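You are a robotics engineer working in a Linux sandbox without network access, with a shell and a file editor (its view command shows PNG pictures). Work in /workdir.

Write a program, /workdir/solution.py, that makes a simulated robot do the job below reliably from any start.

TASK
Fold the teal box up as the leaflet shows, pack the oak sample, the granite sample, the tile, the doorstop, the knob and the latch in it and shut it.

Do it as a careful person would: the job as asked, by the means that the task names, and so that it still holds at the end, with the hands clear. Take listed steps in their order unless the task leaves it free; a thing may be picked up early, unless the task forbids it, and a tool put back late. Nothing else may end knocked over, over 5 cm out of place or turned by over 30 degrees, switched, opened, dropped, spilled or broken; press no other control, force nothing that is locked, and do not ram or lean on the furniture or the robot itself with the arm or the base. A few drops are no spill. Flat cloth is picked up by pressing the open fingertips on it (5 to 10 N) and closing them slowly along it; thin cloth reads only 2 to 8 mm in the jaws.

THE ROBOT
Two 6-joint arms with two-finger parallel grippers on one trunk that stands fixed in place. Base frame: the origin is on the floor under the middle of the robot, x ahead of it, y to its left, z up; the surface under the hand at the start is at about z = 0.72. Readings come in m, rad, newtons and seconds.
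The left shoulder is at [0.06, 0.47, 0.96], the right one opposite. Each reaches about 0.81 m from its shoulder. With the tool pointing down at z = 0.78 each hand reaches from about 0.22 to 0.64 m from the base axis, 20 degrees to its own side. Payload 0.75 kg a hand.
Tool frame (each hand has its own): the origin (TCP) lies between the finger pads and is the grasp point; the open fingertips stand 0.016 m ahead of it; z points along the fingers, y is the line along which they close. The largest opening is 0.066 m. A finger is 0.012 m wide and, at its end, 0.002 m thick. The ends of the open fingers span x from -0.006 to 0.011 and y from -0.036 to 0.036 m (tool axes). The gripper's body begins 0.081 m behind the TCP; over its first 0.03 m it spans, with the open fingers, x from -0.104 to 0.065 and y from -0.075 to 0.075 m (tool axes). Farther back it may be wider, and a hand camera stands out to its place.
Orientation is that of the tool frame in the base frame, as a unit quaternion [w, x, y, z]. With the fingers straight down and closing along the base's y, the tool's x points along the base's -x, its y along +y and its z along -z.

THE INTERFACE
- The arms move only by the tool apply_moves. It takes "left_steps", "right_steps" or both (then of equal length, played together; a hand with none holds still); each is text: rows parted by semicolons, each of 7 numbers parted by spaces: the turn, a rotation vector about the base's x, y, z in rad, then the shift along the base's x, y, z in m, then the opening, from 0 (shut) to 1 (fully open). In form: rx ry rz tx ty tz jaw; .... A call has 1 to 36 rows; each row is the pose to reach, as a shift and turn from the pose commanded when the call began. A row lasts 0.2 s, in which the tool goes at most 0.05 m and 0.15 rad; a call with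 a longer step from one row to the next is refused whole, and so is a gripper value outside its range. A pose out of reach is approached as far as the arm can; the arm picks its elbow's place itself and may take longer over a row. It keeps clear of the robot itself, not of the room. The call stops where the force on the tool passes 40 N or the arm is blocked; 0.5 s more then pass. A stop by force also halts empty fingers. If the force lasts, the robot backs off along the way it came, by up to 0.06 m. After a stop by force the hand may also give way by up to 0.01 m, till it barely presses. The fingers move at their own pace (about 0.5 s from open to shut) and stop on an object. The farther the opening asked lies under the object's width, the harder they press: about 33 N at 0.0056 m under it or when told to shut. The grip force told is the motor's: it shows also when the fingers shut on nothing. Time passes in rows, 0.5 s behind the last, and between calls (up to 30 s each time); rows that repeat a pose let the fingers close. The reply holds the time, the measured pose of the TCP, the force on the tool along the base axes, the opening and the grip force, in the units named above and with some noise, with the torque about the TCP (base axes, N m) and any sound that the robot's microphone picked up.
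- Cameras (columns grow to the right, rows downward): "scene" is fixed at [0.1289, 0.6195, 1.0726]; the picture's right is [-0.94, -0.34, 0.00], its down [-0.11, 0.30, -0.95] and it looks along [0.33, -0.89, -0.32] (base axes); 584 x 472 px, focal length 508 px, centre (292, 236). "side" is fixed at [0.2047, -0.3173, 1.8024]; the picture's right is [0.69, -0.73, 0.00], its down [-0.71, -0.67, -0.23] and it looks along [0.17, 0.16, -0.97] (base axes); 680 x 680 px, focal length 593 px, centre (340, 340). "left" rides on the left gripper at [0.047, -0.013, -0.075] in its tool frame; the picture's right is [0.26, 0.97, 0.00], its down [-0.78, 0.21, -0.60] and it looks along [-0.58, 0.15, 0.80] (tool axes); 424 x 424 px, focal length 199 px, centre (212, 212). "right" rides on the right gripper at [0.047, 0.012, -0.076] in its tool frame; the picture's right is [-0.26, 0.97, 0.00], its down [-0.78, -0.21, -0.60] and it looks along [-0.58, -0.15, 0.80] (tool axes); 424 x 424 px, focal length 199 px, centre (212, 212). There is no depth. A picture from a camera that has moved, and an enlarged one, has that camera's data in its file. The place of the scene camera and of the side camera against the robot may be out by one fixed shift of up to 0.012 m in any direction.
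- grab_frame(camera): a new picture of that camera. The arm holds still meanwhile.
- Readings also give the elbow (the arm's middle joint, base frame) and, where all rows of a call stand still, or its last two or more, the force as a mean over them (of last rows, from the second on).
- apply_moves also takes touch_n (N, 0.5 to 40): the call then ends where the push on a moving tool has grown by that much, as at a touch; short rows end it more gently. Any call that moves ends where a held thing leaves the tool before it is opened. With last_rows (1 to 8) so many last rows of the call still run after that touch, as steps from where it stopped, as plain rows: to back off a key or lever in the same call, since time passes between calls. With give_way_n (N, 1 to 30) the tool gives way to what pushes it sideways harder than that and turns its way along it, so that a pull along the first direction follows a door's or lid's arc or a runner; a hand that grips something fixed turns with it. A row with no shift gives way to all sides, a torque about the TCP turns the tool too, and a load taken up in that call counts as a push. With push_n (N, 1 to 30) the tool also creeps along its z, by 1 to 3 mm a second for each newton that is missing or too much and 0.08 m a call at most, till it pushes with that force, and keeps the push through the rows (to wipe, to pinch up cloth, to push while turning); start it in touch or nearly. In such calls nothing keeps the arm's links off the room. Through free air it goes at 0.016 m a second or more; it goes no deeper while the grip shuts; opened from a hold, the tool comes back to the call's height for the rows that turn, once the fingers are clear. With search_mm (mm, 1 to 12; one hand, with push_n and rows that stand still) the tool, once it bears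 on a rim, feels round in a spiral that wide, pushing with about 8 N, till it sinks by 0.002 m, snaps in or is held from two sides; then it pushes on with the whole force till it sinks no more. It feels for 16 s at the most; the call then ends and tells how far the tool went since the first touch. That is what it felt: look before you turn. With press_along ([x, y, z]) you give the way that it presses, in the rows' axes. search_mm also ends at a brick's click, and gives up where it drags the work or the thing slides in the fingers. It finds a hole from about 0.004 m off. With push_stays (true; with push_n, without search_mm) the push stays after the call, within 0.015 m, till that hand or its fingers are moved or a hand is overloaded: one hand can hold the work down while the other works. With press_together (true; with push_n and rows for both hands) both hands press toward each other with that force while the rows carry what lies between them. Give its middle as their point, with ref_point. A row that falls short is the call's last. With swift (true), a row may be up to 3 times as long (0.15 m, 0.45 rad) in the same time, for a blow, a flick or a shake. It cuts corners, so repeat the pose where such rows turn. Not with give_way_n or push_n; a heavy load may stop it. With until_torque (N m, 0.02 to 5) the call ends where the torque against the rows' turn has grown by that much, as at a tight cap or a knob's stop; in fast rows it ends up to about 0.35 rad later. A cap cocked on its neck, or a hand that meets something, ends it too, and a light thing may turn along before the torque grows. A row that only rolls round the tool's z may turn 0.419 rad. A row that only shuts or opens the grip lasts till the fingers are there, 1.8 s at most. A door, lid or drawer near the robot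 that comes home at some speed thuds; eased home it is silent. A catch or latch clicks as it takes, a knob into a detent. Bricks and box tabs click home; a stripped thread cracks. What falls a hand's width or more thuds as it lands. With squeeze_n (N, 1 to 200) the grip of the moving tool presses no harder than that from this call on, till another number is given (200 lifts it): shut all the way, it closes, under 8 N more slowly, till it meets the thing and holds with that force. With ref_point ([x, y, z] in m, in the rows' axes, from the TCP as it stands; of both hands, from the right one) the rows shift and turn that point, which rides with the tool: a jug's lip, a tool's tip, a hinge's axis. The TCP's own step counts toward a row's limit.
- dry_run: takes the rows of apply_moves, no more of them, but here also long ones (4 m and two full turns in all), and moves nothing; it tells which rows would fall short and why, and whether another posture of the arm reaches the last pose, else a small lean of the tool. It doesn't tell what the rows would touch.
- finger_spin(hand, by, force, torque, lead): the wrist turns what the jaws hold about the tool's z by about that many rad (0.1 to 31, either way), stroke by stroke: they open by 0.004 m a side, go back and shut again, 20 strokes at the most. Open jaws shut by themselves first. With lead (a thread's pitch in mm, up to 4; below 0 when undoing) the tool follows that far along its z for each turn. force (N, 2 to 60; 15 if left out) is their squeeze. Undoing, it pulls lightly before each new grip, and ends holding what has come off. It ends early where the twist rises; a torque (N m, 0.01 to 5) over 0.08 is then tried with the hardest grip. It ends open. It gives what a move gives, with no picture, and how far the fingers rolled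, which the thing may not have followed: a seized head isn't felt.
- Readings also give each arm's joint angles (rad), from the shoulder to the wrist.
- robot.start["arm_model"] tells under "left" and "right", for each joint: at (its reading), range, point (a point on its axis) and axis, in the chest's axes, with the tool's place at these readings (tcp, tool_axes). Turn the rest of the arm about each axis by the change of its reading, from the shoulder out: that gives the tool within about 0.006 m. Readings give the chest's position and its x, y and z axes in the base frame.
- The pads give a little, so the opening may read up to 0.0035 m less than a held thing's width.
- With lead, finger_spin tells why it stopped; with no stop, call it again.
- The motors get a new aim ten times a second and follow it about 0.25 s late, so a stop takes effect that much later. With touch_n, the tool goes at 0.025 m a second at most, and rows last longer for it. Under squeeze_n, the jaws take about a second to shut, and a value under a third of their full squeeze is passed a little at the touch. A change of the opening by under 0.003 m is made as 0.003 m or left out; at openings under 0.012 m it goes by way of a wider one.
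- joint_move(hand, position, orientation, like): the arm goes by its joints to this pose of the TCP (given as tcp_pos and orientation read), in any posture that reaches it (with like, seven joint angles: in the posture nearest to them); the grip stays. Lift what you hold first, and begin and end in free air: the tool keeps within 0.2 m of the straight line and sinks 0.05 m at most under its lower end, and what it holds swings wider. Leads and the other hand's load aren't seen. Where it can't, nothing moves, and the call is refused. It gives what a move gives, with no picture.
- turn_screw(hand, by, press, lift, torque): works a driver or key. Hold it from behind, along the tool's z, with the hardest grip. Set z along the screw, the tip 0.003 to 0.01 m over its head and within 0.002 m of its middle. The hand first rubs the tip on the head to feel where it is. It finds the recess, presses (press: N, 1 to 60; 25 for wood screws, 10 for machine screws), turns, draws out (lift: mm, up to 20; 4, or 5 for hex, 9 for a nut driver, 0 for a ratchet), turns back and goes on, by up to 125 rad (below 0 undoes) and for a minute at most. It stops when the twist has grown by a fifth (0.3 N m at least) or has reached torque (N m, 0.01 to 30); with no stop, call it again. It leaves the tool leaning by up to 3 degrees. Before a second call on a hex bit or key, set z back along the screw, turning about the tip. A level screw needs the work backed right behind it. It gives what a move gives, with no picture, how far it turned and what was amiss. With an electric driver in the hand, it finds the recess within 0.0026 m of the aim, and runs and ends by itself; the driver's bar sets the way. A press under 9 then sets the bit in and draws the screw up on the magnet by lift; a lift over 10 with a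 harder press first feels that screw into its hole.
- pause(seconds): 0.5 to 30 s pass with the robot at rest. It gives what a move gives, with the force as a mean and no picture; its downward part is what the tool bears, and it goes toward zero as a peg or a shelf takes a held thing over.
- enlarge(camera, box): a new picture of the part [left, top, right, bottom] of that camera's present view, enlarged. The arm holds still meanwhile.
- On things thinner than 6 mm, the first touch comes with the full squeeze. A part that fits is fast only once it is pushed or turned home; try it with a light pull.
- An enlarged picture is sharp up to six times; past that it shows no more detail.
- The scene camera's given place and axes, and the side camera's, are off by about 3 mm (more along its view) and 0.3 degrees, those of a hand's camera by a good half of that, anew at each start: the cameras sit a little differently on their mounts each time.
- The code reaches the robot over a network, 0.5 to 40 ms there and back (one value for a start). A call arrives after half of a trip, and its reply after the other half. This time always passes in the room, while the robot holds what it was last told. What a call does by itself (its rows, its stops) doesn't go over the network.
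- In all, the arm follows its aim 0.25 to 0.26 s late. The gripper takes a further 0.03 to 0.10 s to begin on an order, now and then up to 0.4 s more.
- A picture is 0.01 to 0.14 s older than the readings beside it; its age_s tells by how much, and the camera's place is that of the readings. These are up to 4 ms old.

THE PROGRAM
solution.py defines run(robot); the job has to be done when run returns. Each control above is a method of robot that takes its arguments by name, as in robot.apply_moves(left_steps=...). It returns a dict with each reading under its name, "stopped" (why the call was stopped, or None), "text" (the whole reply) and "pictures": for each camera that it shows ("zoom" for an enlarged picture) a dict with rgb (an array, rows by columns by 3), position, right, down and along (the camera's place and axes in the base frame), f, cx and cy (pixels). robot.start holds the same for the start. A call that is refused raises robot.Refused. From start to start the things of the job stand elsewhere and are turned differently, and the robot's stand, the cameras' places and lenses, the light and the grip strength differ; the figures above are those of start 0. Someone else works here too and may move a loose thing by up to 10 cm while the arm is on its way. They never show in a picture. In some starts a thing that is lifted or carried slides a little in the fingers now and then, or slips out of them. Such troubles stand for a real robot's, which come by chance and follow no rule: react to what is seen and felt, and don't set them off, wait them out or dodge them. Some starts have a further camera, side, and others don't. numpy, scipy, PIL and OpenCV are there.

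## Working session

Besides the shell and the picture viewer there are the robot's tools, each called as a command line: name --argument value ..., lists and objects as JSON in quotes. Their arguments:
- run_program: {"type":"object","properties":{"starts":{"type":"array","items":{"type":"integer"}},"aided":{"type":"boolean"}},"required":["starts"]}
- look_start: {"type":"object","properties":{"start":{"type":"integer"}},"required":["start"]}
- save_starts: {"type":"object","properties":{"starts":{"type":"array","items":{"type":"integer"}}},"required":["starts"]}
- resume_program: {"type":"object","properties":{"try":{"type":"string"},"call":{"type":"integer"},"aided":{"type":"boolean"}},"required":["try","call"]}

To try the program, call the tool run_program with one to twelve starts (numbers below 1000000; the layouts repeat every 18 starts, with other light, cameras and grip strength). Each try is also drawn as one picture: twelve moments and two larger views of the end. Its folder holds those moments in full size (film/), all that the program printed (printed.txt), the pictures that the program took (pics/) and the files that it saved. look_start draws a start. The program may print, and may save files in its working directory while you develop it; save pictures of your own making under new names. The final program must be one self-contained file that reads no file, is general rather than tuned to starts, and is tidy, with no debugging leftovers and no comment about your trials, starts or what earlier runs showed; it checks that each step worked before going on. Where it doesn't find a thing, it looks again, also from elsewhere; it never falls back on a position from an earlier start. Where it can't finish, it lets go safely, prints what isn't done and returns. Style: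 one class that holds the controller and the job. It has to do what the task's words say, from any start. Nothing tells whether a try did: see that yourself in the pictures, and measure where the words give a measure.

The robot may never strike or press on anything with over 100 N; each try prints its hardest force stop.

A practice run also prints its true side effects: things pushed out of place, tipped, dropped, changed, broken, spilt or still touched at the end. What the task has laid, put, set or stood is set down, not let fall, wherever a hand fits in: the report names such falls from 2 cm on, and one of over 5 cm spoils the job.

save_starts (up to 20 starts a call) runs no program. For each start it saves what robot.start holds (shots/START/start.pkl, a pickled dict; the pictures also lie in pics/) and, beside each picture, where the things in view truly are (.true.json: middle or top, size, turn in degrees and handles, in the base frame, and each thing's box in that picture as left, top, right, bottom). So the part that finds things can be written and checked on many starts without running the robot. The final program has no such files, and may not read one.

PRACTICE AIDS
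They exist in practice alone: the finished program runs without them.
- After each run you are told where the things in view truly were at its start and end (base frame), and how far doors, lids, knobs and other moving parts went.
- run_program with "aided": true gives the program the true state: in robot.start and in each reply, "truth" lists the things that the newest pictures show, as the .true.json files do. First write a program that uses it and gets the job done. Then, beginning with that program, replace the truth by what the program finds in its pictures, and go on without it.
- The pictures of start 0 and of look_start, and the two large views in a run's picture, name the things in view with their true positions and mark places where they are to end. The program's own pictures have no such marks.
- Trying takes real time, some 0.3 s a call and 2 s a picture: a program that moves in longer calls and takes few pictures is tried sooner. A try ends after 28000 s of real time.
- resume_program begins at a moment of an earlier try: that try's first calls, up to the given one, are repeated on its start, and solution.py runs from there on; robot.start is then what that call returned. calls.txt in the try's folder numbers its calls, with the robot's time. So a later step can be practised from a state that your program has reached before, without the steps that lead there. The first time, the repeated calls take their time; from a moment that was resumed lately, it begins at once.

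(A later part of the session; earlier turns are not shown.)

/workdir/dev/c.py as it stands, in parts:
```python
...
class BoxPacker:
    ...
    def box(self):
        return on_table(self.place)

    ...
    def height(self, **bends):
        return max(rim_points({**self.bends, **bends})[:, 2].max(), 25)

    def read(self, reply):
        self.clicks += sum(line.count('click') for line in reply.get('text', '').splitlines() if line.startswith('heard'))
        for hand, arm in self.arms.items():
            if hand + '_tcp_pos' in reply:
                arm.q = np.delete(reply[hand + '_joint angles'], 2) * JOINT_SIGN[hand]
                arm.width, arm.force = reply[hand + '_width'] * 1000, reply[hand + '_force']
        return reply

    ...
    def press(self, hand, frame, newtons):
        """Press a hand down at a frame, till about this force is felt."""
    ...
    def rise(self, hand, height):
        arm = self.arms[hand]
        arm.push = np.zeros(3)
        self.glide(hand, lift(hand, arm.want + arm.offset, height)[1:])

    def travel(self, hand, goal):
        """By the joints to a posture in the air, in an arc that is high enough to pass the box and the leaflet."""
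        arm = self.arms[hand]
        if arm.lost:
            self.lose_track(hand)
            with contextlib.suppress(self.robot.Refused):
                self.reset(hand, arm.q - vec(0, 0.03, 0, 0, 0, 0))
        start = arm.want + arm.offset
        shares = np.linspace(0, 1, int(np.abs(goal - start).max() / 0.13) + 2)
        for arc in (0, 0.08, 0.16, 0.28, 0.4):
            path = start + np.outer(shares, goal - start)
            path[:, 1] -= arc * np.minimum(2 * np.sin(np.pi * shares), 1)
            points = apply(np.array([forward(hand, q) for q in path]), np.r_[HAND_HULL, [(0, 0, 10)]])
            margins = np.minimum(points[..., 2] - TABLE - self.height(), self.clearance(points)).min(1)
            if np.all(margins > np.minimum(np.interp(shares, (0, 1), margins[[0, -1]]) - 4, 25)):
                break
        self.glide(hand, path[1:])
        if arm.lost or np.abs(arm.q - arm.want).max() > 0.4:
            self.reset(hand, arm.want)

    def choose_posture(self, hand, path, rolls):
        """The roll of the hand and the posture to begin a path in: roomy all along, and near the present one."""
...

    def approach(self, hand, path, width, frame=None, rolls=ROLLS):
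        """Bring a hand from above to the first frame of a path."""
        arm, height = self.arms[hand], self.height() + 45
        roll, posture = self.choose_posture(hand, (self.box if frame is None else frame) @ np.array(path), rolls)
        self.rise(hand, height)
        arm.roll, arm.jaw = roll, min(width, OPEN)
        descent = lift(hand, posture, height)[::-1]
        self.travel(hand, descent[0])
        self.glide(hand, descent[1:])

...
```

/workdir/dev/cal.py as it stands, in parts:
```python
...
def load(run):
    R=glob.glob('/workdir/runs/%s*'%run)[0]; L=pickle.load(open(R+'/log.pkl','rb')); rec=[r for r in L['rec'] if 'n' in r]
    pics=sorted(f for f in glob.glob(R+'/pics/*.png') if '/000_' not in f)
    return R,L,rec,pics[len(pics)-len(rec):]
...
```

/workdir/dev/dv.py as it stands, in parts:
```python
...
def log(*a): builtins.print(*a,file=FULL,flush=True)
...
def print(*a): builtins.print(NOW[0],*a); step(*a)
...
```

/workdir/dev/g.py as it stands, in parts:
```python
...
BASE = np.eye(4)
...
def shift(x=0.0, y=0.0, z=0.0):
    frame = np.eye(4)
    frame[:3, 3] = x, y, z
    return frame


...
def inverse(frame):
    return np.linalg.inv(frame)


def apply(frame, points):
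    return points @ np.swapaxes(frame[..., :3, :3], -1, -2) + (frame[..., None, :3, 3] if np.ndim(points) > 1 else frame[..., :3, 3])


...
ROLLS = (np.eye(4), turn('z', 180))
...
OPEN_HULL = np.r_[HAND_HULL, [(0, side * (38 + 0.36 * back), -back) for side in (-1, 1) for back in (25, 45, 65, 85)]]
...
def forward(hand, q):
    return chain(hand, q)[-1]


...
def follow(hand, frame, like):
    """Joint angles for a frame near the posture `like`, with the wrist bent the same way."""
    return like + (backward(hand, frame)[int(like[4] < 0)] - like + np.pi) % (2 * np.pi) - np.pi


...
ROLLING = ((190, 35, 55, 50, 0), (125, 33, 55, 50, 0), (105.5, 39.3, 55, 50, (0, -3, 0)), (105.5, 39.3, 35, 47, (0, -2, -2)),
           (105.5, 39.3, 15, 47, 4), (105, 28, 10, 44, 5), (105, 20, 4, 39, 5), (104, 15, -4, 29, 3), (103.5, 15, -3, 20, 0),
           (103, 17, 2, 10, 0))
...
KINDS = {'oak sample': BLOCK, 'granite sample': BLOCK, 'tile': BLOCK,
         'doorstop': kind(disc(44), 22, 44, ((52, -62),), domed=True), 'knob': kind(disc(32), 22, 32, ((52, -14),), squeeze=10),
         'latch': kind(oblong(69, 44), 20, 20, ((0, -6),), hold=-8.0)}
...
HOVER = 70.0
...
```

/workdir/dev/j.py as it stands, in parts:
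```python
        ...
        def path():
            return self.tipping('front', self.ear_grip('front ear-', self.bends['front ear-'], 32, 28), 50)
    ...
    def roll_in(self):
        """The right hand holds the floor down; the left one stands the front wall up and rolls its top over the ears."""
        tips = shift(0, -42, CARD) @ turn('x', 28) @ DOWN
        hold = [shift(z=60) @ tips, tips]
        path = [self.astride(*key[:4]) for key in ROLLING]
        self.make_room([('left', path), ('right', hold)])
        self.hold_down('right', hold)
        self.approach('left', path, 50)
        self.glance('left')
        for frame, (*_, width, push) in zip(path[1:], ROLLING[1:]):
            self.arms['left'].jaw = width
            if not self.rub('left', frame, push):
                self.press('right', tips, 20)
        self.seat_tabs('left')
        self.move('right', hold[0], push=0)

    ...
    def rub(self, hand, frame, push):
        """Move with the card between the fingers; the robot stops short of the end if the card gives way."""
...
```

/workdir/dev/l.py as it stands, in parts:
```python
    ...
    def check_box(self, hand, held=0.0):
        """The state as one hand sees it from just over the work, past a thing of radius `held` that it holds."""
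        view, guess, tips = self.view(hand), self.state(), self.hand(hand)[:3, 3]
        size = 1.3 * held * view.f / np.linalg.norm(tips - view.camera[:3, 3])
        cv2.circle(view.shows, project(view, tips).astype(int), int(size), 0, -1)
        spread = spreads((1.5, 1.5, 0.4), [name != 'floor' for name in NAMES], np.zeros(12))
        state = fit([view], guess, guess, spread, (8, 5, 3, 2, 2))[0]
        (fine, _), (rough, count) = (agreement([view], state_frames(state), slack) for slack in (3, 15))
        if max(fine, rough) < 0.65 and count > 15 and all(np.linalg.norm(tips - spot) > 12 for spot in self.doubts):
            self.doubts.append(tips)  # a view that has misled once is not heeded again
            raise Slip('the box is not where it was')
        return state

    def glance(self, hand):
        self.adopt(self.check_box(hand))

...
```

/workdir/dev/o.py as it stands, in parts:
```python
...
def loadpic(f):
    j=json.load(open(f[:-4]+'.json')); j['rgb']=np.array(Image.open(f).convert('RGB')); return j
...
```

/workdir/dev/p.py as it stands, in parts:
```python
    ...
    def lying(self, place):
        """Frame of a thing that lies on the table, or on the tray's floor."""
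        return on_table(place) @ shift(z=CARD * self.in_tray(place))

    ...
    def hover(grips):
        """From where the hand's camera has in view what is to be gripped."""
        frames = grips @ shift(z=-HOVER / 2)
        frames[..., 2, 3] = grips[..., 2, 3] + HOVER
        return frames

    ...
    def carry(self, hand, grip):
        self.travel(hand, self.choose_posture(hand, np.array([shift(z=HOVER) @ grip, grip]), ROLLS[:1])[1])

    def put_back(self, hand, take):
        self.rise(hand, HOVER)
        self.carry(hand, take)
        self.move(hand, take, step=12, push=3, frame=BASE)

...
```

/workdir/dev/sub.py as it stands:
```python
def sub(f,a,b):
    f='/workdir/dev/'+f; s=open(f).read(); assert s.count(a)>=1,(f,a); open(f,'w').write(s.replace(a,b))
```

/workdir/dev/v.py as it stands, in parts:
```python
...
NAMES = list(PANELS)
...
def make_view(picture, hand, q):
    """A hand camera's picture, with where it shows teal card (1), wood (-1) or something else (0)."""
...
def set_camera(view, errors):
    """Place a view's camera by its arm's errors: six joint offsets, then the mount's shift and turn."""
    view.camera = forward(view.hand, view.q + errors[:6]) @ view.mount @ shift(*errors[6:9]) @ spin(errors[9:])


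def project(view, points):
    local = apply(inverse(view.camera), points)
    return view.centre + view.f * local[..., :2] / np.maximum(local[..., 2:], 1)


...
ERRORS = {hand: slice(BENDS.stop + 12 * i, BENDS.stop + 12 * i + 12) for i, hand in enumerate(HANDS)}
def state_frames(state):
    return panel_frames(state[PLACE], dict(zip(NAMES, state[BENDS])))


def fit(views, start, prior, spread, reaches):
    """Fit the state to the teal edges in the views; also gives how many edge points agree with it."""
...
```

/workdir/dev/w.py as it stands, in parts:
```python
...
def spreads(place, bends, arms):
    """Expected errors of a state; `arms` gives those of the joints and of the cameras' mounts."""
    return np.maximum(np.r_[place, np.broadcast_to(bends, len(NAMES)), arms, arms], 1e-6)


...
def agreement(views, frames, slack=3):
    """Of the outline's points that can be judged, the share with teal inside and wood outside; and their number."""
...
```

View /tmp/a.png

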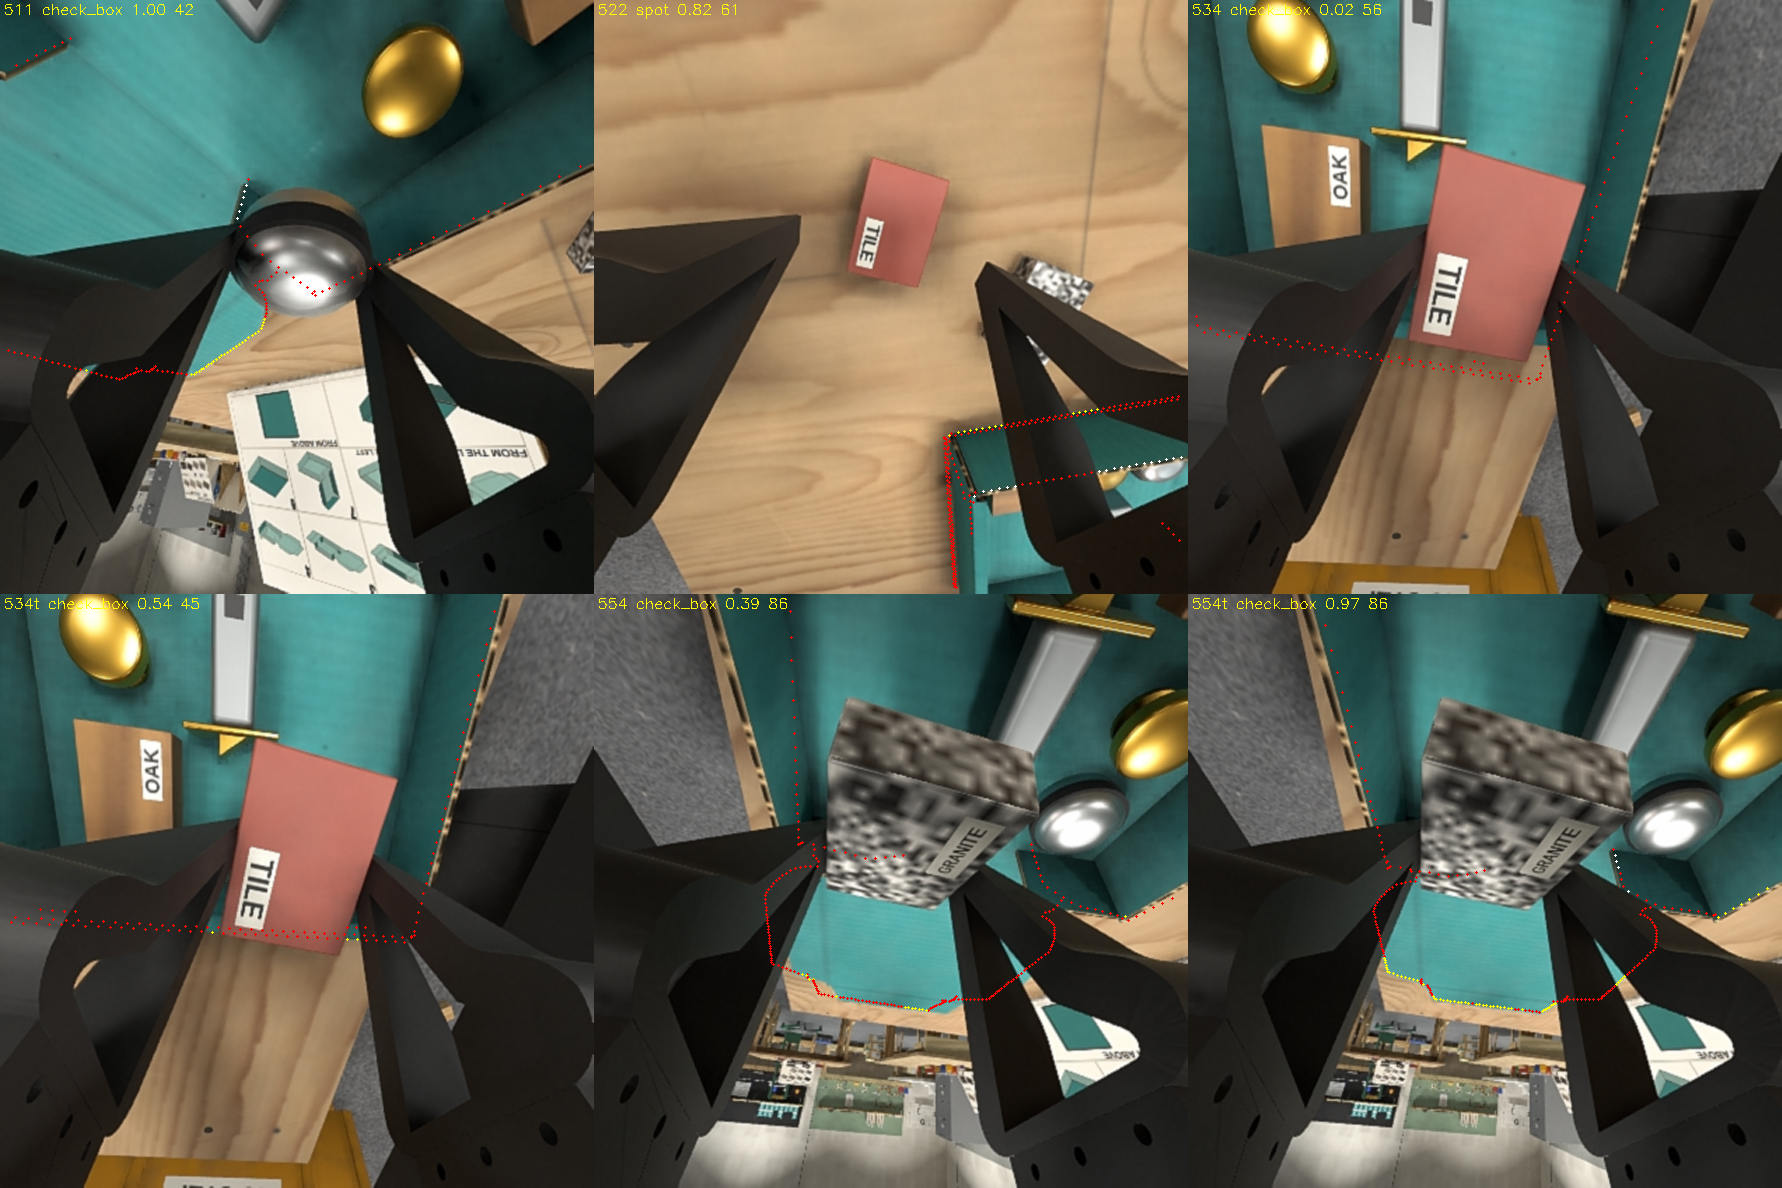

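```bash
cd /workdir/dev; cat o.py | head -20 | cut -c1-200; cat > t18.py <<'E'
exec(open('/workdir/dev/o.py').read())
out=[]
for R in sorted(glob.glob('/workdir/runs/07[5-9]*')):
    try: L=pickle.load(open(R+'/log.pkl','rb'))
    except Exception: continue
    rec=[r for r in L['rec'] if 'n' in r]; pics=sorted(f for f in glob.glob(R+'/pics/*.png') if '/000_' not in f)
    for i,r in enumerate(rec):
        if r['by']=='check_box' and i and rec[i-1]['by']=='spot':
            view=make_view(loadpic(pics[i+len(pics)-len(rec)]),r['hand'],r['q']); guess=r['state']; set_camera(view,guess[ERRORS[r['hand']]])
            tips=forward(r['hand'],r['q']+guess[ERRORS[r['hand']]][:6])[:3,3]
            size=1.3*36*view.f/np.linalg.norm(tips-view.camera[:3,3]); cv2.circle(view.shows,project(view,tips).astype(int),int(size),0,-1)
            spread = spreads((1.5, 1.5, 0.4), [name != 'floor' for name in NAMES], np.zeros(12))
            state = fit([view], guess, guess, spread, (8, 5, 3, 2, 2))[0]
            (fine, c0), (rough, count) = (agreement([view], state_frames(state), slack) for slack in (3, 15))
            spread = spreads((15, 15, 6), [0.5*(name != 'floor') for name in NAMES], np.zeros(12))
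            s2 = fit([view], guess, guess, spread, (30,20,12,8, 5, 3, 2, 2))[0]
            f2,c2=agreement([view], state_frames(s2))
            true=r['tplace']-guess[:3]; d=s2[:3]-guess[:3]
            out.append((R[-11:],r['n'],r['hand'][0],true.round(),'%.2f %d %.2f %d'%(fine,c0,rough,count),(state[:3]-guess[:3]).round(),d.round(),'%.2f %d'%(f2,c2)))
print(len(out))
for o in out:
    if np.abs(o[3]).max()>5 or np.abs(o[6]*(1,1,2)).max()>7: print(*o)
E
python3 t18.py
```

```text
import json,glob,sys,os,time,pickle
from PIL import Image
for f_ in('g.py','v.py','w.py','i.py'):
    if os.path.exists('/workdir/dev/'+f_): exec(compile(open('/workdir/dev/'+f_).read(),f_,'exec'))
np.set_printoptions(precision=1,suppress=True,linewidth=200)
def loadpic(f):
    j=json.load(open(f[:-4]+'.json')); j['rgb']=np.array(Image.open(f).convert('RGB')); return j
def grid(ims,cols,out):
    H=max(i.shape[0] for i in ims); W=max(i.shape[1] for i in ims)
    ims=[np.pad(i,((0,H-i.shape[0]),(0,W-i.shape[1]),(0,0))) for i in ims]; ims+=[ims[0]*0]*(-len(ims)%cols)
    Image.fromarray(np.vstack([np.hstack(ims[i:i+cols]) for i in range(0,len(ims),cols)])).save(out)
def draw(view,state,k=1.5,text=''):
    im=cv2.resize(np.clip(view.image,0,255).astype('u1'),None,fx=k,fy=k,interpolation=cv2.INTER_CUBIC)
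    set_camera(view,state[ERRORS[view.hand]]); e=teal_edges(view,state_frames(state))
    if len(e.points):
        o,t=edge_offsets(view,e,2)
        for u,oo,tt,ol in zip(e.pixels,o,t,e.outline): cv2.circle(im,tuple(np.round((u+.5)*k-.5).astype(int)),1,((255,255,0) if ol else (255,255,255)) if tt and abs(oo)<1 else (255,0,0),-1)
    cv2.putText(im,text,(3,14),0,.5,(255,255,0),1)
    return im
151
075_start40 566 l [ -2. -12.  -2.] 0.44 24 1.00 17 [ 1.  0. -0.] [ -0. -11.  -2.] 1.00 28
075_start40 587 l [ -2. -12.  -2.] 0.92 50 1.00 43 [-0. -0. -0.] [ -1. -14.  -1.] 0.98 57
075_start40 609 r [ -2. -12.  -2.] 0.77 82 0.96 90 [-2. -5. -1.] [ -2. -11.  -2.] 0.88 97
075_start48 347 r [-12.  -6.  -1.] 1.00 21 1.00 22 [1. 1. 0.] [1. 1. 0.] 1.00 20
075_start48 422 l [-9. -5. -1.] 0.58 35 1.00 17 [-1.  0.  0.] [-1. -3.  1.] 0.57 41
075_start48 461 l [-9. -7. -1.] 0.98 93 0.92 84 [ 0. -3. -0.] [ 1. -3. -0.] 0.99 91
075_start48 482 l [-9. -7. -1.] 0.64 52 0.98 48 [ 1. -3.  0.] [-3. -3.  2.] 0.83 46
075_start48 523 l [-9. -7. -1.] 1.00 20 1.00 15 [ 2. -0. -0.] [ 3.  1. -0.] 1.00 20
075_start48 544 r [-9. -6. -1.] 0.65 87 0.96 67 [-1. -1. -0.] [-1. -0. -0.] 0.66 85
075_start48 621 l [-9. -5. -1.] 0.86 68 0.99 77 [ 0. -1.  0.] [ 0. -1.  0.] 0.83 70
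075_start51 706 l [-4. -2.  0.] 0.49 52 0.96 56 [1. 2. 0.] [ 2. 13. -1.] 0.53 61
075_start53 529 l [-2. -2. -0.] 0.45 19 1.00 12 [ 1. -0.  0.] [1. 0. 7.] 0.75 15
076_start57 424 l [12.  2. -0.] 1.00 11 1.00 9 [ 1. -0. -0.] [2. 6. 0.] 1.00 10
076_start57 445 l [8. 2. 1.] 0.84 61 0.91 46 [-2.  1. -0.] [-1.  4.  3.] 0.58 58
076_start57 482 l [ 9.  2. -0.] 0.62 72 0.97 36 [ 2. -1.  0.] [ 2. -7.  0.] 0.47 90
076_start57 503 l [ 9.  2. -0.] 0.57 22 1.00 9 [1. 1. 0.] [0. 5. 3.] 0.95 19
076_start57 522 l [ 9.  2. -0.] 0.85 54 0.97 63 [-0.  3. -0.] [-0.  8.  0.] 0.87 67
076_start57 542 l [ 6.  2. -0.] 0.84 30 1.00 26 [ 0.  1. -0.] [ 1. -1. -0.] 0.83 29
076_start60 498 l [ 1. -2.  0.] 0.35 19 1.00 9 [-0.  0.  0.] [ -0. -10.   3.] 0.94 16
076_start62 474 l [-7. -4. -1.] 1.00 10 1.00 10 [0. 0. 0.] [ 0.  0. -0.] 1.00 10
076_start62 493 l [-8. -4. -1.] 1.00 10 1.00 10 [ 1. -0. -0.] [ 1. -2. -0.] 1.00 9
076_start62 515 l [-47. -18.   9.] 0.09 68 0.39 66 [ 0. -1.  0.] [ 7. -4.  5.] 0.24 66
076_start62 551 l [-8. -3. -1.] 0.93 13 1.00 8 [-1. -0.  0.] [-3.  9.  0.] 0.75 15
076_start62 591 l [-6. -5. -1.] 1.00 28 1.00 17 [ 1. -2.  0.] [ 1. -3.  0.] 1.00 28
076_start62 610 l [-4. -6.  0.] 0.95 61 0.96 54 [2. 1. 0.] [ 2. -2.  0.] 0.96 49
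076_start62 633 l [-6. -6. -1.] 0.98 60 1.00 47 [-0. -3.  0.] [-1. -3.  0.] 0.89 63
077_start64 421 r [ 8. -3. -0.] 0.81 56 0.98 58 [ 1. -1.  0.] [ 0. -1.  0.] 0.82 56
077_start64 455 l [ 9. -4. -1.] 1.00 17 1.00 9 [ 2.  0. -0.] [ 2.  3. -1.] 1.00 18
077_start64 474 l [ 9. -4. -1.] 0.90 40 1.00 46 [ 3. -1. -0.] [ 3. -2. -0.] 0.88 41
077_start64 495 l [ 9. -4. -1.] 0.97 57 0.98 52 [ 3.  1. -0.] [ 4.  1. -1.] 0.98 61
077_start64 559 l [ 9. -8. -1.] 0.96 52 0.95 41 [-0. -1. -1.] [ 0. -4. -1.] 0.92 52
078_start64 604 l [10. -6. -1.] 0.77 12 1.00 15 [ 0. -1. -0.] [ 2. -0. -1.] 0.82 10
079_start79 436 r [7. 1. 1.] 0.73 77 0.99 86 [ 1. -1.  0.] [0. 3. 0.] 0.94 77
079_start79 456 l [11.  3.  0.] 0.90 67 1.00 49 [4. 1. 0.] [ 5.  1. -0.] 0.82 77
079_start79 511 l [7. 1. 1.] 0.99 87 0.93 69 [ 1. -0.  0.] [ 1. -1.  0.] 0.99 87
079_start79 529 l [7. 1. 1.] 1.00 11 1.00 0 [1. 0. 0.] [  2. -10.   0.] 1.00 9
079_start79 587 r [6. 1. 1.] 1.00 23 1.00 23 [0. 0. 0.] [0. 2. 1.] 0.92 24
079_start82 535 l [ 8. -4. -0.] 1.00 7 1.00 9 [ 1. -0. -0.] [ 1.  1. -2.] 1.00 13
079_start82 554 r [10. -3. -1.] 1.00 37 1.00 26 [ 2. -0. -0.] [ 3. -0. -1.] 1.00 40
079_start82 591 l [ 8. -4. -0.] 1.00 32 1.00 47 [ 1. -1. -0.] [ 1. -1. -0.] 1.00 32
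079_start82 613 l [ 8. -4. -0.] 1.00 88 1.00 60 [0. 0. 0.] [ 1. -0. -0.] 1.00 89
079_start82 664 r [ 9. -4. -1.] 1.00 0 1.00 0 [-1. -0. -0.] [0. 0. 0.] 1.00 4
079_start82 690 l [ 8. -3. -0.] 1.00 10 1.00 10 [ 1.  0. -0.] [ 1. -0. -0.] 1.00 9
079_start82 715 l [ 8. -3. -0.] 0.99 74 1.00 62 [ 1.  0. -0.] [ 1.  7. -0.] 0.99 73
079_start88 534 l [-13. -12.   8.] 0.06 17 0.08 12 [0. 0. 0.] [-16.  -2.   7.] 0.92 11
079_start88 554 l [-15. -10.   7.] 0.47 84 0.88 59 [-0. -1. -0.] [-17. -12.   7.] 1.00 93
079_start89 546 l [ 1. -0.  0.] 0.35 16 1.00 10 [ 1. -0.  0.] [ 1. -8.  4.] 1.00 9
079_start89 566 l [ 3. -0.  0.] 0.63 53 0.97 29 [-0.  0.  0.] [-0. -9.  1.] 0.65 53
079_start89 584 l [ 4. -0.  0.] 1.00 18 1.00 12 [ 3. -1.  0.] [ 5. -9.  0.] 1.00 21
```

```bash
cd /workdir/dev; cat st.py fake.py | cut -c1-220; grep -n "HOVER\b.*=\|^HAND_HULL\|^OPEN_HULL\|^LEANS\|^DEPTHS" -A1 g.py | head -20; grep -n "^== " ../runs/076_start62/full.txt | sed -n 14,24p; sed -n 510,517p ../runs/076_start62/calls.txt
```

```text
"""st.py: load a saved state of a run into a BoxPacker without a robot"""
import pickle,base64,zlib,glob,sys,numpy as np
exec(compile(''.join(open('/workdir/dev/'+f).read() for f in 'g.py v.py w.py i.py c.py l.py j.py p.py s.py'.split()),'all','exec'))
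np.set_printoptions(precision=1,suppress=True,linewidth=200)
def state(run,n):
    b=BoxPacker.__new__(BoxPacker); b.__dict__.update(pickle.loads(zlib.decompress(base64.b64decode(open(glob.glob('/workdir/runs/%s*'%run)[0]+'/state_%d.txt'%n).read())))); return b
"""kinematic stand-in with perfect sight: checks the planning on all layouts"""
import traceback,sys,pickle,numpy as np,time,json,glob
exec(compile(''.join(open('/workdir/dev/'+f).read() for f in 'g.py v.py w.py i.py c.py l.py j.py p.py s.py'.split()),'all','exec'))
np.set_printoptions(precision=0,suppress=True,linewidth=200)
LAY=pickle.load(open('/workdir/dev/layouts.pkl','rb'))
def nearest(postures, like):
    postures = like + (postures - like + np.pi) % (2 * np.pi) - np.pi
    far = np.abs(postures - like).sum(-1, keepdims=True)
    return np.where(far[0] <= far[1], postures[0], postures[1])
class Fake:
    Refused=ZeroDivisionError
    def __init__(s,st):
        s.start=pickle.load(open(f'/workdir/shots/{st%18}/start.pkl','rb')); s.r=dict(s.start); s.n=0; s.rows=0; s.limit=set()
        s.T={h:forward(h,np.delete(s.r[h+'_joint angles'],2)*JOINT_SIGN[h])@inverse(TIPS) for h in HANDS}; s.r['stopped']=None; s.r['text']=''
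    def set(s,h,T):
        q=nearest(backward(h,T@TIPS),np.delete(s.r[h+'_joint angles'],2)*JOINT_SIGN[h]); s.r[h+'_joint angles']=np.insert(q*JOINT_SIGN[h],2,0); s.T[h]=T
        for j in np.flatnonzero((q<JOINT_LOW)|(q>JOINT_HIGH)): s.limit.add(h[0]+str(j+1)+':'+[x.name for x in traceback.extract_stack() if x.filename=='all'][-3])
    def apply_moves(s,**k):
        s.n+=1
        for h in HANDS:
            if h+'_steps' in k:
                T0=s.T[h]
                for row in k[h+'_steps'].split(';'):
                    s.rows+=1; v=np.array(row.split(),float); T=spin(v[:3])@T0; T[:3,3]=T0[:3,3]+v[3:6]*1e3; s.set(h,T); s.r[h+'_width']=max(v[6]*.0659,.058)
        return dict(s.r)
    def joint_move(s,hand,position,orientation,like):
        T=np.eye(4); T[:3,:3]=Rotation.from_quat(np.roll(orientation,-1)).as_matrix(); T[:3,3]=np.array(position)*1e3; s.r[hand+'_joint angles']=like; s.set(hand,T); return dict(s.r)
    def pause(s,**k): return dict(s.r)
class Dry(BoxPacker):
    def get_ready(s):
        L=LAY[s.st%18]; s.place=L['place'].copy(); s.things={n:p.copy() for n,p in L['things'].items()}; s.leaflet=on_table(L['leaflet']); s.table=L['table']; s.clicks=2; s.log=[]
        s.rng=np.random.default_rng(s.st)
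        if s.st>=18:
            s.place+=s.rng.normal(0,(5,4,.5)); s.leaflet=s.leaflet@shift(*s.rng.normal(0,(5,10)))
            for a in s.arms.values(): a.offset=s.rng.normal(0,.02,6)*(.7,.7,.7,1.3,1,1.3)
            for e in EARS: s.tries['tip ear',(e,),0]=int(s.rng.random()<.25)
        for h in HANDS: s.park(h)
    def survey(s,expected=None):
        s.bends.update({k:v+(s.st>=18)*s.rng.uniform(-2.5,2.5) for k,v in (expected or {}).items()}); s.place=s.place+(s.st>=18)*s.rng.normal(0,(2,3,.6)); s.watch(); s.overlook('right',apply(s.box,vec(0,-50,0)))
    def check_box(s,*a,**k): return s.state()
    def settle(s,h): pass
    def place_from(s,h): return s.place
    def jaws(s,h,w,**k): return super().jaws(h,w,**k) if k.get('squeeze')==7 else min(super().jaws(h,w,**k),9)
    def grip(s,*a,**k): pass
    def lead(s,h,q): return 0
    def spot(s,h,n): return s.things[n]
    def look_for_things(s): pass
    def approach(s,hand,path,width,frame=None,rolls=ROLLS):
        r=s.room(hand,(s.box if frame is None else frame)@np.array(path),rolls)
        if frame is None: s.least=min(s.least,r)
        super().approach(hand,path,width,frame,rolls)
    def slide(s,p): s.slid=True; super().slide(p)
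    def move_thing(s,p):
        if not hasattr(p,'put'): s.log.append('%s:%s DRAG l%d/%d k0'%(p.name[:3],p.hand[0],np.degrees(np.arccos(-p.take[2,2])).round(),np.linalg.norm(p.goal-s.things[p.name]))); return super().move_thing(p)
        s.log.append('%s:%s%s%s l%d/%d k%d'%(p.name[:3],p.hand[0],'' if s.in_tray(p.goal) else ' FETCH',' LONG'*(p.width==60),np.degrees(np.arccos(-p.take[2,2])).round(),np.degrees(np.arccos(-p.put[2,2])).round(),p.skew*
    def perform(s,a,args,b):
        s.least=99; p=s.place.copy(); s.slid=False; s.robot.limit=set()
        try: a(*args)
        except Slip as e: print(s.st,s.log,'FAIL',a.__name__,args,e,'room',round(s.least),s.place); raise SystemExit
        s.survey(b)
        if a.__name__!='pack' or s.slid: s.log.append(a.__name__[:4]+a.__name__.split('_')[-1][:1].upper()*('_' in a.__name__)+(''.join(x[0]+x[-1] for x in args[:1]))+('[%d,%d,%d]'%tuple(s.place*(.1,.1,1)) if s.slid else
for st in map(int,sys.argv[1:]):
    t=time.time(); f=Fake(st); d=Dry(f); d.st=st; d.least=99
    try: d.work(); print(st,' '.join(d.log),'| calls',f.n,'rows',f.rows,'%.0fs'%(time.time()-t))
    except SystemExit: pass
98:HAND_HULL = np.array(
99-    [(x, y, -65) for x in (-28, 28) for y in (-45, 45)]
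--
103:OPEN_HULL = np.r_[HAND_HULL, [(0, side * (38 + 0.36 * back), -back) for side in (-1, 1) for back in (25, 45, 65, 85)]]
104-PLATE_FRONT, PLATE_TOP = 180.0, 833.0
--
289:LEANS = vec(0, 10, 20, 30, 40, 50, 54)
290:DEPTHS = vec(0, 1, 2, 3.5, 4.5, 5.5, -4)  # how far past a thing's middle the hand goes at each lean
291:HOVER = 70.0
292-
255:== 418 start_back 
266:== 434 pack 
275:== 463 pack 
286:== 480 pack 
297:== 500 pack 
309:== 537 pack 
320:== 557 pack 
341:== 598 pack 
352:== 617 pack 
364:== 644 bend_wing w+
384:== 678 bend_wing w-
510 965.8 s apply_moves
511 967.2 s apply_moves
512 969.9 s apply_moves
513 977.9 s apply_moves
514 979.6 s apply_moves
515 979.7 s grab_frame
516 987.5 s apply_moves
517 989.2 s apply_moves
```

```bash
cd /workdir/dev; cat > t19.py <<'E'
exec(open('st.py').read())
import sys
run,n=sys.argv[1],int(sys.argv[2])
b=state(run,n)
plan=max(filter(None,map(b.plan_packing,b.things)),key=lambda p:p.score); h=plan.hand; arm=b.arms[h]
print(plan.name,h,b.things[plan.name],plan.goal,b.place,'height',b.height())
take=b.lying(b.things[plan.name])@plan.take; put=b.lying(plan.goal)@plan.put
roll,q=b.choose_posture(h,np.array([b.hover(take),take]),ROLLS[:1])
q=follow(h,take,q); q=follow(h,shift(z=HOVER)@take,q); arm.q=arm.want=q-arm.offset; arm.lost=False
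goal=b.choose_posture(h,np.array([shift(z=HOVER)@put,put]),ROLLS[:1])[1]
np.set_printoptions(precision=2)
print(q,goal)
def glide(hand,path):
    kind=KINDS[plan.name]; corners=np.concatenate([np.insert(kind.outline,2,z,1) for z in (0,kind.height)])
    for q in path[::2]:
        f=forward(h,q); p=apply(inverse(b.box),apply(f@inverse(plan.take),corners)); hull=apply(inverse(b.box),apply(f,OPEN_HULL))
        print(q,apply(inverse(b.box),f[:3,3]).round(),'low %.0f hull %.0f'%(p[:,2].min(),hull[:,2].min()))
    raise SystemExit
b.glide=glide; b.travel(h,goal)
E
python3 t19.py 079_start88 518; python3 t19.py 076_start62 500
```

```text
tile left [603.  104.6 159.3] [293.   21.1  90.3] [343.2 -22.7   0.3] height 52.63814025900051
[-0.62  1.06  0.7   0.1   1.04  2.85] [-1.02  0.55  1.69 -0.31  0.63 -2.37]
[-0.63  1.05  0.73  0.09  1.03  2.72] [258. 119.  76.] low 69 hull 97
[-0.65  1.02  0.77  0.07  1.01  2.47] [244. 109.  76.] low 66 hull 92
[-0.67  1.    0.82  0.05  0.99  2.21] [231. 100.  76.] low 62 hull 88
[-0.69  0.97  0.87  0.03  0.97  1.96] [216.  91.  76.] low 59 hull 86
[-0.71  0.95  0.92  0.01  0.95  1.7 ] [202.  83.  75.] low 56 hull 84
[-0.73  0.92  0.97 -0.01  0.93  1.45] [186.  75.  75.] low 54 hull 84
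[-0.75  0.9   1.01 -0.03  0.91  1.19] [171.  68.  75.] low 53 hull 86
[-0.77  0.87  1.06 -0.05  0.89  0.94] [155.  62.  75.] low 52 hull 89
[-0.79  0.85  1.11 -0.07  0.87  0.68] [139.  56.  76.] low 53 hull 92
[-0.8   0.82  1.16 -0.09  0.85  0.43] [123.  51.  76.] low 54 hull 97
[-0.82  0.8   1.21 -0.11  0.83  0.18] [107.  46.  76.] low 54 hull 98
[-0.84  0.77  1.25 -0.13  0.81 -0.08] [90. 42. 76.] low 53 hull 94
[-0.86  0.75  1.3  -0.15  0.79 -0.33] [74. 39. 77.] low 53 hull 90
[-0.88  0.72  1.35 -0.17  0.77 -0.59] [58. 36. 77.] low 54 hull 88
[-0.9   0.7   1.4  -0.19  0.75 -0.84] [42. 35. 77.] low 56 hull 86
[-0.92  0.67  1.45 -0.21  0.73 -1.1 ] [26. 33. 78.] low 58 hull 86
[-0.94  0.65  1.49 -0.23  0.71 -1.35] [10. 33. 78.] low 61 hull 87
[-0.96  0.62  1.54 -0.25  0.69 -1.61] [-5. 34. 78.] low 64 hull 90
[-0.98  0.6   1.59 -0.27  0.67 -1.86] [-20.  35.  79.] low 68 hull 94
[-1.    0.57  1.64 -0.29  0.65 -2.12] [-35.  37.  79.] low 71 hull 98
[-1.02  0.55  1.69 -0.31  0.63 -2.37] [-50.  40.  79.] low 73 hull 102
latch left [554.8  58.8 331. ] [ 341.6 -108.4  -88.8] [ 341.5 -102.4    1.2] height 116.21971415073594
[-0.72  0.95  0.92  0.09  0.93  2.89] [-1.06  0.98  0.85 -0.19  1.01 -2.57]
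[-0.73  0.95  0.92  0.08  0.93  2.76] [209. 154.  76.] low 69 hull 97
[-0.74  0.95  0.91  0.07  0.94  2.5 ] [201. 146.  76.] low 65 hull 92
[-0.76  0.96  0.91  0.06  0.94  2.24] [192. 137.  75.] low 61 hull 88
[-0.78  0.96  0.91  0.04  0.94  1.98] [183. 128.  75.] low 57 hull 85
[-0.79  0.96  0.9   0.03  0.95  1.72] [174. 120.  75.] low 53 hull 83
[-0.81  0.96  0.9   0.02  0.95  1.46] [164. 112.  75.] low 49 hull 83
[-0.82  0.96  0.9   0.    0.96  1.2 ] [154. 104.  74.] low 46 hull 84
[-0.84  0.96  0.89 -0.01  0.96  0.94] [144.  95.  74.] low 44 hull 86
[-0.86  0.96  0.89 -0.02  0.96  0.68] [134.  87.  74.] low 44 hull 89
[-0.87  0.97  0.89 -0.04  0.97  0.42] [124.  79.  74.] low 44 hull 93
[-0.89  0.97  0.88 -0.05  0.97  0.16] [113.  71.  74.] low 46 hull 98
[-0.91  0.97  0.88 -0.06  0.97 -0.1 ] [102.  63.  74.] low 44 hull 94
[-0.92  0.97  0.88 -0.08  0.98 -0.36] [92. 56. 75.] low 44 hull 90
[-0.94  0.97  0.87 -0.09  0.98 -0.62] [81. 48. 75.] low 45 hull 87
[-0.95  0.97  0.87 -0.1   0.98 -0.88] [70. 41. 75.] low 47 hull 85
[-0.97  0.97  0.87 -0.12  0.99 -1.14] [60. 33. 76.] low 50 hull 84
[-0.99  0.98  0.86 -0.13  0.99 -1.4 ] [49. 26. 76.] low 54 hull 85
[-1.    0.98  0.86 -0.14  1.   -1.66] [38. 19. 77.] low 59 hull 87
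[-1.02  0.98  0.86 -0.16  1.   -1.92] [27. 13. 78.] low 63 hull 91
[-1.04  0.98  0.85 -0.17  1.   -2.18] [16.  7. 78.] low 68 hull 95
[-1.05  0.98  0.85 -0.18  1.01 -2.44] [ 5.  1. 79.] low 71 hull 100
```

```bash
cd /workdir/dev; grep -n "def lift" -A16 g.py; grep -n "travel(" *.py | grep -v "^t[0-9]"; python3 - <<'E'
from sub import sub
sub('c.py', '''    def travel(self, hand, goal):''', '''    def travel(self, hand, goal, berth):''')
sub('c.py', '''margins[[0, -1]]) - 4, 25)):''', '''margins[[0, -1]]) - 4, berth)):''')
sub('c.py', '''    def approach(self, hand, path, width, frame=None, rolls=ROLLS):
        """Bring a hand from above to the first frame of a path."""
        arm, height = self.arms[hand], self.height() + 45
''', '''    def approach(self, hand, path, width, frame=None, rolls=ROLLS, berth=25.0):
        """Bring a hand from above to the first frame of a path; on its way it keeps this berth over the box."""
        arm, height = self.arms[hand], self.height() + berth + 20
''')
sub('c.py', "self.travel(hand, descent[0])", "self.travel(hand, descent[0], berth)")
sub('p.py', """        self.travel(hand, self.choose_posture(hand, np.array([shift(z=HOVER) @ grip, grip]), ROLLS[:1])[1])
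""", """        self.approach(hand, [shift(z=HOVER) @ grip, grip], 0, BASE, ROLLS[:1], berth=50)
""")
sub('p.py', """        self.rise(hand, HOVER)
        self.carry(hand, take)
""", """        self.carry(hand, take)
""")
sub('fake.py', "def approach(s,hand,path,width,frame=None,rolls=ROLLS):", "def approach(s,hand,path,width,frame=None,rolls=ROLLS,**k):")
sub('fake.py', "super().approach(hand,path,width,frame,rolls)", "super().approach(hand,path,width,frame,rolls,**k)")
E
./fl 079_start82 "337 roll" "lock_front\|start_back" 170 | head -70
```

```text
166:def lift(hand, q, height):
167-    """Postures by which a hand goes about straight up, till no part of it is lower than this over the table."""
168-    path = [q]
169-    while len(path) < 14 and lowest(hand, q) < height:
170-        rates = joint_rates(hand, q) * vec(1, 1, 1, 150, 150, 150)
171-        q = q + np.linalg.solve(rates @ rates.T + 500 * np.eye(6), rates[:, 2] * 22)
172-        path.append(q := np.clip(q, JOINT_LOW + 0.04, JOINT_HIGH - 0.04))
173-    return np.array(path)
174-
175-
176-# ---------------------------------------------------------------- the box
177-# Its frame lies on the table under the middle of the floor; y points to the front wall.
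178-CARD = 3.0
179-
180-
181-def make_panels():
182-    """Each panel's parent, its hinge (x outward, z up) and its outline, all in the flat blank."""
c.py:196:    def travel(self, hand, goal):
c.py:233:        self.travel(hand, descent[0])
p.py:178:        self.travel(hand, self.choose_posture(hand, np.array([shift(z=HOVER) @ grip, grip]), ROLLS[:1])[1])
== 337 roll_in 
340 glance by[0.7 -0.4 -0.0] err[-4.7 3.8 0.7] 
341 r move w25.7 e[0 1 0] F[1 1 1] box[4 -4 -1 0] 
342 r jaws 0 w2.0 e[0 1 -0] F[-3 0 4] box[3 -4 -1 0] 
343 r move w2.0 e[0 1 -0] F[-2 -2 4] box[3 -4 -1 0] 
344 r move w2.0 e[-2 0 -1] F[-4 -4 2] box[-32 170 -8 0] 
345 r move w2.0 e[-1 0 -1] F[-4 -5 2] box[5 -5 0 0] 
346 r jaws 22 w21.8 e[0 0 -1] F[0 -1 1] box[5 -4 0 0] 
347 r move w21.8 e[0 -1 1] F[1 0 -3] box[5 -4 0 0] 
352 survey at[289 -141 0] by[-1 -1 0] err[-6.3 3.4 0.5] agree[0.87 0.87 0.87] fe- 89/86
356 r move w0.0 e[-1 1 1] F[-2 -2 3] box[6 -3 0 0] 
357 r move w0.0 e[-1 1 1] F[-4 -4 14] box[7 -3 0 0] 
358 r move w0.0 e[0 2 1] F[-4 -6 19] box[7 -2 0 0] 
361 glance by[1.5 -0.2 -0.0] err[-6.9 2.2 0.4] fe- 89/86
362 l move w49.9 e[0 1 0] F[-4 5 3] box[7 -2 0 0] front 65 rim 72
363 l move w50.3 e[2 1 -0] F[-4 9 3] box[7 -2 0 0] fe- 90 front 85 rim 58
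364 l move w47.2 e[2 0 1] F[-2 5 4] box[7 -2 0 0] fe- 100 front 91 rim 63 inner 5 fe+ 100
365 l move w47.2 e[4 3 -1] F[-2 8 6] box[7 -2 0 0] rim 80 inner 14
366 l move w44.1 e[4 1 2] F[-3 7 8] box[7 -2 0 0] fe- 96 rim 94 inner 21 fe+ 97
367 l move w38.2 e[2 0 -0] F[-2 5 5] box[7 -2 0 0] fe- 93 rim 99 inner 37 fe+ 93
368 l move w29.3 e[1 -1 4] F[-4 7 6] box[7 -2 0 0] inner 52
369 l move w23.0 e[2 -1 3] F[3 -8 -6] box[7 -2 0 0] fe- 90 front 89 rim 97 inner 62 fe+ 90
370 l move w14.4 e[2 -2 1] F[4 -8 -4] box[7 -2 0 0] rim 75 inner 96
371 l jaws 0 w13.7 e[1 -1 1] F[3 -5 -6] box[7 -2 0 0] inner 97
372 l jaws 18 w18.7 e[1 0 1] F[4 -6 -3] box[7 -2 0 0] 
373 l move w19.1 e[0 2 -1] F[-4 11 2] box[7 -2 0 0] 
STOP stopped in row 1 (right hand): the force on the tool passed its limit at 40 N (the readings are from after the stop); the commanded pose is now the measured one
roll in did not work: stopped in row 1 (right hand): the force on the tool passed its limit at 40 N (the readings are from after the stop); the commanded pose is now the 
375 l jaws 25 w25.4 e[-1 1 1] F[-3 7 -0] box[7 4 0 0] rim 73 inner 88
376 l move w25.0 e[2 -6 15] F[0 -1 -3] box[10 4 -1 0] front 52 rim 56 inner 55 fe+ 88
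378 r move w0.0 e[3 -1 1] F[3 2 -4] box[10 4 -1 0] s+ 83
385 survey at[294 -134 -0] by[4 7 -1] err[-6.2 3.0 0.8] agree[0.98 0.98] front 48/52 rim 78/56 inner 38/55 fe+ 92/88
337 roll_in  w2.0 >[290 -140 0] (352 err[-6 3 0]  a[0.87 0.87 0.87]) w13.7 (385 err[-6 3 1] rim 78/56 inner 38/55 a[0.98 0.98]) | front 52 inner 55
== 385 roll_in 
388 r move w0.0 e[0 0 1] F[-2 -2 2] box[6 -3 -1 0] 
389 r move w0.0 e[0 0 1] F[-4 -3 13] box[7 -1 -1 0] 
390 r move w0.0 e[1 2 2] F[-3 -4 18] box[7 -1 -1 0] 
393 glance by[0.3 -1.2 0.0] err[-6.9 -0.2 0.8] front 48/52 rim 78/56 inner 38/55 fe+ 92/88
394 l move w49.9 e[2 0 -0] F[-3 4 3] box[7 0 -1 0] front 58
395 l move w50.3 e[2 2 -2] F[-4 8 2] box[7 0 -1 0] fe- 107 front 88 rim 49 inner 49 fe+ 92
396 l move w47.6 e[1 2 -2] F[-3 6 3] box[7 0 -1 0] fe- 95 fe+ 95
397 l move w47.6 e[3 3 -3] F[-2 8 4] box[7 0 -1 0] fe- 98 inner 57
398 l move w44.5 e[1 3 -5] F[-4 6 2] box[7 0 -1 0] fe- 89 front 87 rim 61 inner 68 fe+ 89
399 l move w37.4 e[1 4 -6] F[-2 5 3] box[7 0 -1 0] rim 63 inner 79
400 l move w27.7 e[3 4 -3] F[-4 13 5] box[7 0 -1 0] front 89 rim 71 inner 86
STOP stopped in row 2 (right hand): the force on the tool passed its limit at 40 N (the readings are from after the stop); the commanded pose is now the measured one
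401 l move w18.3 e[0 0 0] F[-4 8 2] box[9 -2 -1 1] rim 76 inner 93
roll in did not work: stopped in row 2 (right hand): the force on the tool passed its limit at 40 N (the readings are from after the stop); the commanded pose is now the 
402 l move w19.5 e[0 2 -14] F[4 -8 -10] box[9 -1 -1 4] rim 71 inner 76 back 4
STOP stopped in row 3 (left hand): the arm was blocked; the commanded pose is now the measured one
405 r move w0.0 e[3 2 4] F[2 3 -4] box[9 -2 -1 0] front 52 rim 56 inner 55 back -0
412 survey at[297 -134 -0] by[3 2 -0] err[-6.0 3.3 0.6] agree[0.99 0.97] front 48/52 rim 62/56 fe+ 92/88
385 roll_in  (412 err[-6 3 1]  a[0.99 0.97]) | 
== 412 roll_in 
415 r move w0.0 e[0 -1 0] F[-1 -2 2] box[6 -3 -1 0] 
416 r move w0.0 e[0 1 1] F[-3 -2 10] box[7 -1 -1 0] 
417 r move w0.0 e[1 1 1] F[-1 0 16] box[7 -1 -1 0] 
418 r move w0.0 e[0 1 1] F[0 1 20] box[7 -1 -1 0] 
421 glance by[0.7 0.0 -0.1] err[-6.3 1.3 0.5] front 48/52 rim 62/56 fe+ 92/88
422 l move w49.9 e[2 0 0] F[-3 6 3] box[6 -1 -1 0] front 55
423 l move w50.3 e[2 1 -2] F[-3 8 2] box[6 -1 -1 0] fe- 107 front 86 rim 50 inner 49
424 l move w47.6 e[2 1 -2] F[-4 7 3] box[6 -1 -1 0] fe- 95 fe+ 91
425 l move w47.6 e[3 3 -4] F[-3 7 3] box[6 -1 -1 0] fe- 99 inner 57
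426 l move w44.5 e[0 3 -5] F[-3 6 2] box[6 -1 -1 0] fe- 90 rim 60 inner 71 fe+ 89
427 l move w38.6 e[-3 1 -6] F[-3 6 2] box[6 -1 -1 0] rim 62 inner 80
428 l move w29.6 e[-2 1 -2] F[-4 11 4] box[6 -1 -1 0] front 88 rim 65 inner 90
STOP stopped in row 3 (left hand): the held thing left the tool; the commanded pose is now the measured one
429 l move w20.3 e[0 0 0] F[1 -3 2] box[7 -1 -1 0] rim 76
STOP stopped in row 3 (left hand): the held thing left the tool; the commanded pose is now the measured one
430 r move w0.0 e[0 0 0] F[0 0 3] box[7 -1 -1 0] 
```

```bash
cd /workdir/dev; python3 - <<'E'
from sub import sub
sub('j.py', """        self.glance('left')
        for frame, (*_, width, push) in zip(path[1:], ROLLING[1:]):
            self.arms['left'].jaw = width
            if not self.rub('left', frame, push):
                self.press('right', tips, 20)
""", """        self.glance('left')
        for frame, (*_, width, push) in zip(path[1:], ROLLING[1:]):
            self.arms['left'].jaw = width
            if not self.rub('left', frame, push) or width == 29:  # from there on the wall levers the floor up
                self.press('right', tips, 11 if width < 30 else 20)
""")
sub('l.py', """        if max(fine, rough) < 0.65 and count > 15 and all(""", """        if max(fine, rough) < (0.65 if count > 15 else 0.25) and all(""")
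E
./mk dev start_back 079_start82 337
```

```text
(no output)
```

resume_program --try "079_start82" --call 337 --aided true

```text
start 82: the program ran to its end; ended at 1506 s after 455 calls; force stops 0; side effects: none; picture: runs/080_start82/film.png
truly, at the start (base frame, m): teal box middle [0.432, -0.242, 0.721], turned 157.0 degrees; oak sample middle [0.431, 0.028, 0.729], turned -38.0 degrees; teal box inside top [0.431, -0.244, 0.723], turned 157.0 degrees; granite sample middle [0.464, 0.131, 0.729], turned 172.0 degrees; tile middle [0.595, 0.255, 0.729], turned 10.0 degrees; doorstop middle [0.317, 0.102, 0.731], turned -146.0 degrees; knob middle [0.385, 0.285, 0.731], turned -137.0 degrees; latch middle [0.638, 0.092, 0.73], turned 44.0 degrees; teal box right side middle [0.32, -0.195, 0.721], turned to 0.0 degrees (shut 90.0, open 0.0); teal box right front ear middle [0.371, -0.078, 0.721], turned to -0.0 degrees (shut 90.0, open 0.0); teal box front wall middle [0.482, -0.126, 0.721], turned to -0.0 degrees (shut 90.0, open 0.0); teal box wall top middle [0.493, -0.101, 0.721], turned to -0.0 degrees (shut 90.0, open 0.0); teal box inner wall middle [0.503, -0.076, 0.721], turned to 0.0 degrees (shut 90.0, open 0.0); teal box right back ear middle [0.271, -0.31, 0.721], turned to 0.0 degrees (shut 90.0, open 0.0); teal box back wall middle [0.382, -0.359, 0.721], turned to -0.0 degrees (shut 90.0, open 0.0); teal box left side middle [0.543, -0.29, 0.721], turned to 0.0 degrees (shut 90.0, open 0.0)
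truly, at the end (base frame, m): teal box middle [0.38, -0.101, 0.721], turned -164.0 degrees; oak sample middle [0.321, -0.072, 0.732], turned 109.0 degrees; teal box inside top [0.38, -0.103, 0.723], turned -164.0 degrees; granite sample middle [0.345, -0.157, 0.732], turned 106.0 degrees; tile middle [0.416, -0.042, 0.732], turned -75.0 degrees; doorstop middle [0.45, -0.147, 0.734], turned 89.0 degrees; knob middle [0.433, -0.1, 0.734], turned -32.0 degrees; latch middle [0.378, -0.101, 0.74], turned 105.0 degrees; teal box right back ear middle [0.339, -0.214, 0.746], turned to 89.6 degrees (shut 90.0, open 0.0); teal box back wall middle [0.407, -0.199, 0.746], turned to 89.9 degrees (shut 90.0, open 0.0); teal box right lid wing middle [0.291, -0.128, 0.749], turned to 89.5 degrees (shut 90.0, open 0.0); teal box left back ear middle [0.473, -0.177, 0.746], turned to 89.6 degrees (shut 90.0, open 0.0); teal box right side middle [0.286, -0.127, 0.746], turned to 89.3 degrees (shut 90.0, open 0.0); teal box lid middle [0.381, -0.106, 0.769], turned to 91.2 degrees (shut 90.0, open 0.0)
truly, parts that move: teal box right side turns from 90 (shut) to 0 (open) degrees: 0 at the start, -0.5 to 138.7 on the way, 89.3 at the end; teal box right front ear turns from 90 (shut) to 0 (open) degrees: -0 at the start, -6.4 to 158.1 on the way, 89.6 at the end; teal box front wall turns from 90 (shut) to 0 (open) degrees: -0 at the start, -1.1 to 90.9 on the way, 89.4 at the end; teal box wall top turns from 90 (shut) to 0 (open) degrees: -0 at the start, -0.2 to 101 on the way, 86.3 at the end; teal box inner wall turns from 90 (shut) to 0 (open) degrees: 0 at the start, 0 to 110.5 on the way, 92.8 at the end; teal box right back ear turns from 90 (shut) to 0 (open) degrees: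 0 at the start, -7 to 157.4 on the way, 89.6 at the end; teal box back wall turns from 90 (shut) to 0 (open) degrees: -0 at the start, -0.5 to 89.9 on the way, 89.9 at the end; teal box left side turns from 90 (shut) to 0 (open) degrees: 0 at the start, -0.1 to 139.4 on the way, 88.9 at the end
612 pack did not work: stopped in row 1 (left hand): the held thing left the tool; the commanded pose is now the measured one
732 The box is folded, packed and shut.
732 END calls 792 t 1506 cpu 61 {'oak ': '-49 44 12', 'gran': '-49 -44 12', 'tile': '51 47 12', 'door': '55 -64 14', 'knob': '51 -14 14', 'latc': '-2 1 20'} front 89 back 90 lid 91 tuck 89 w+ 90 w- 90
```

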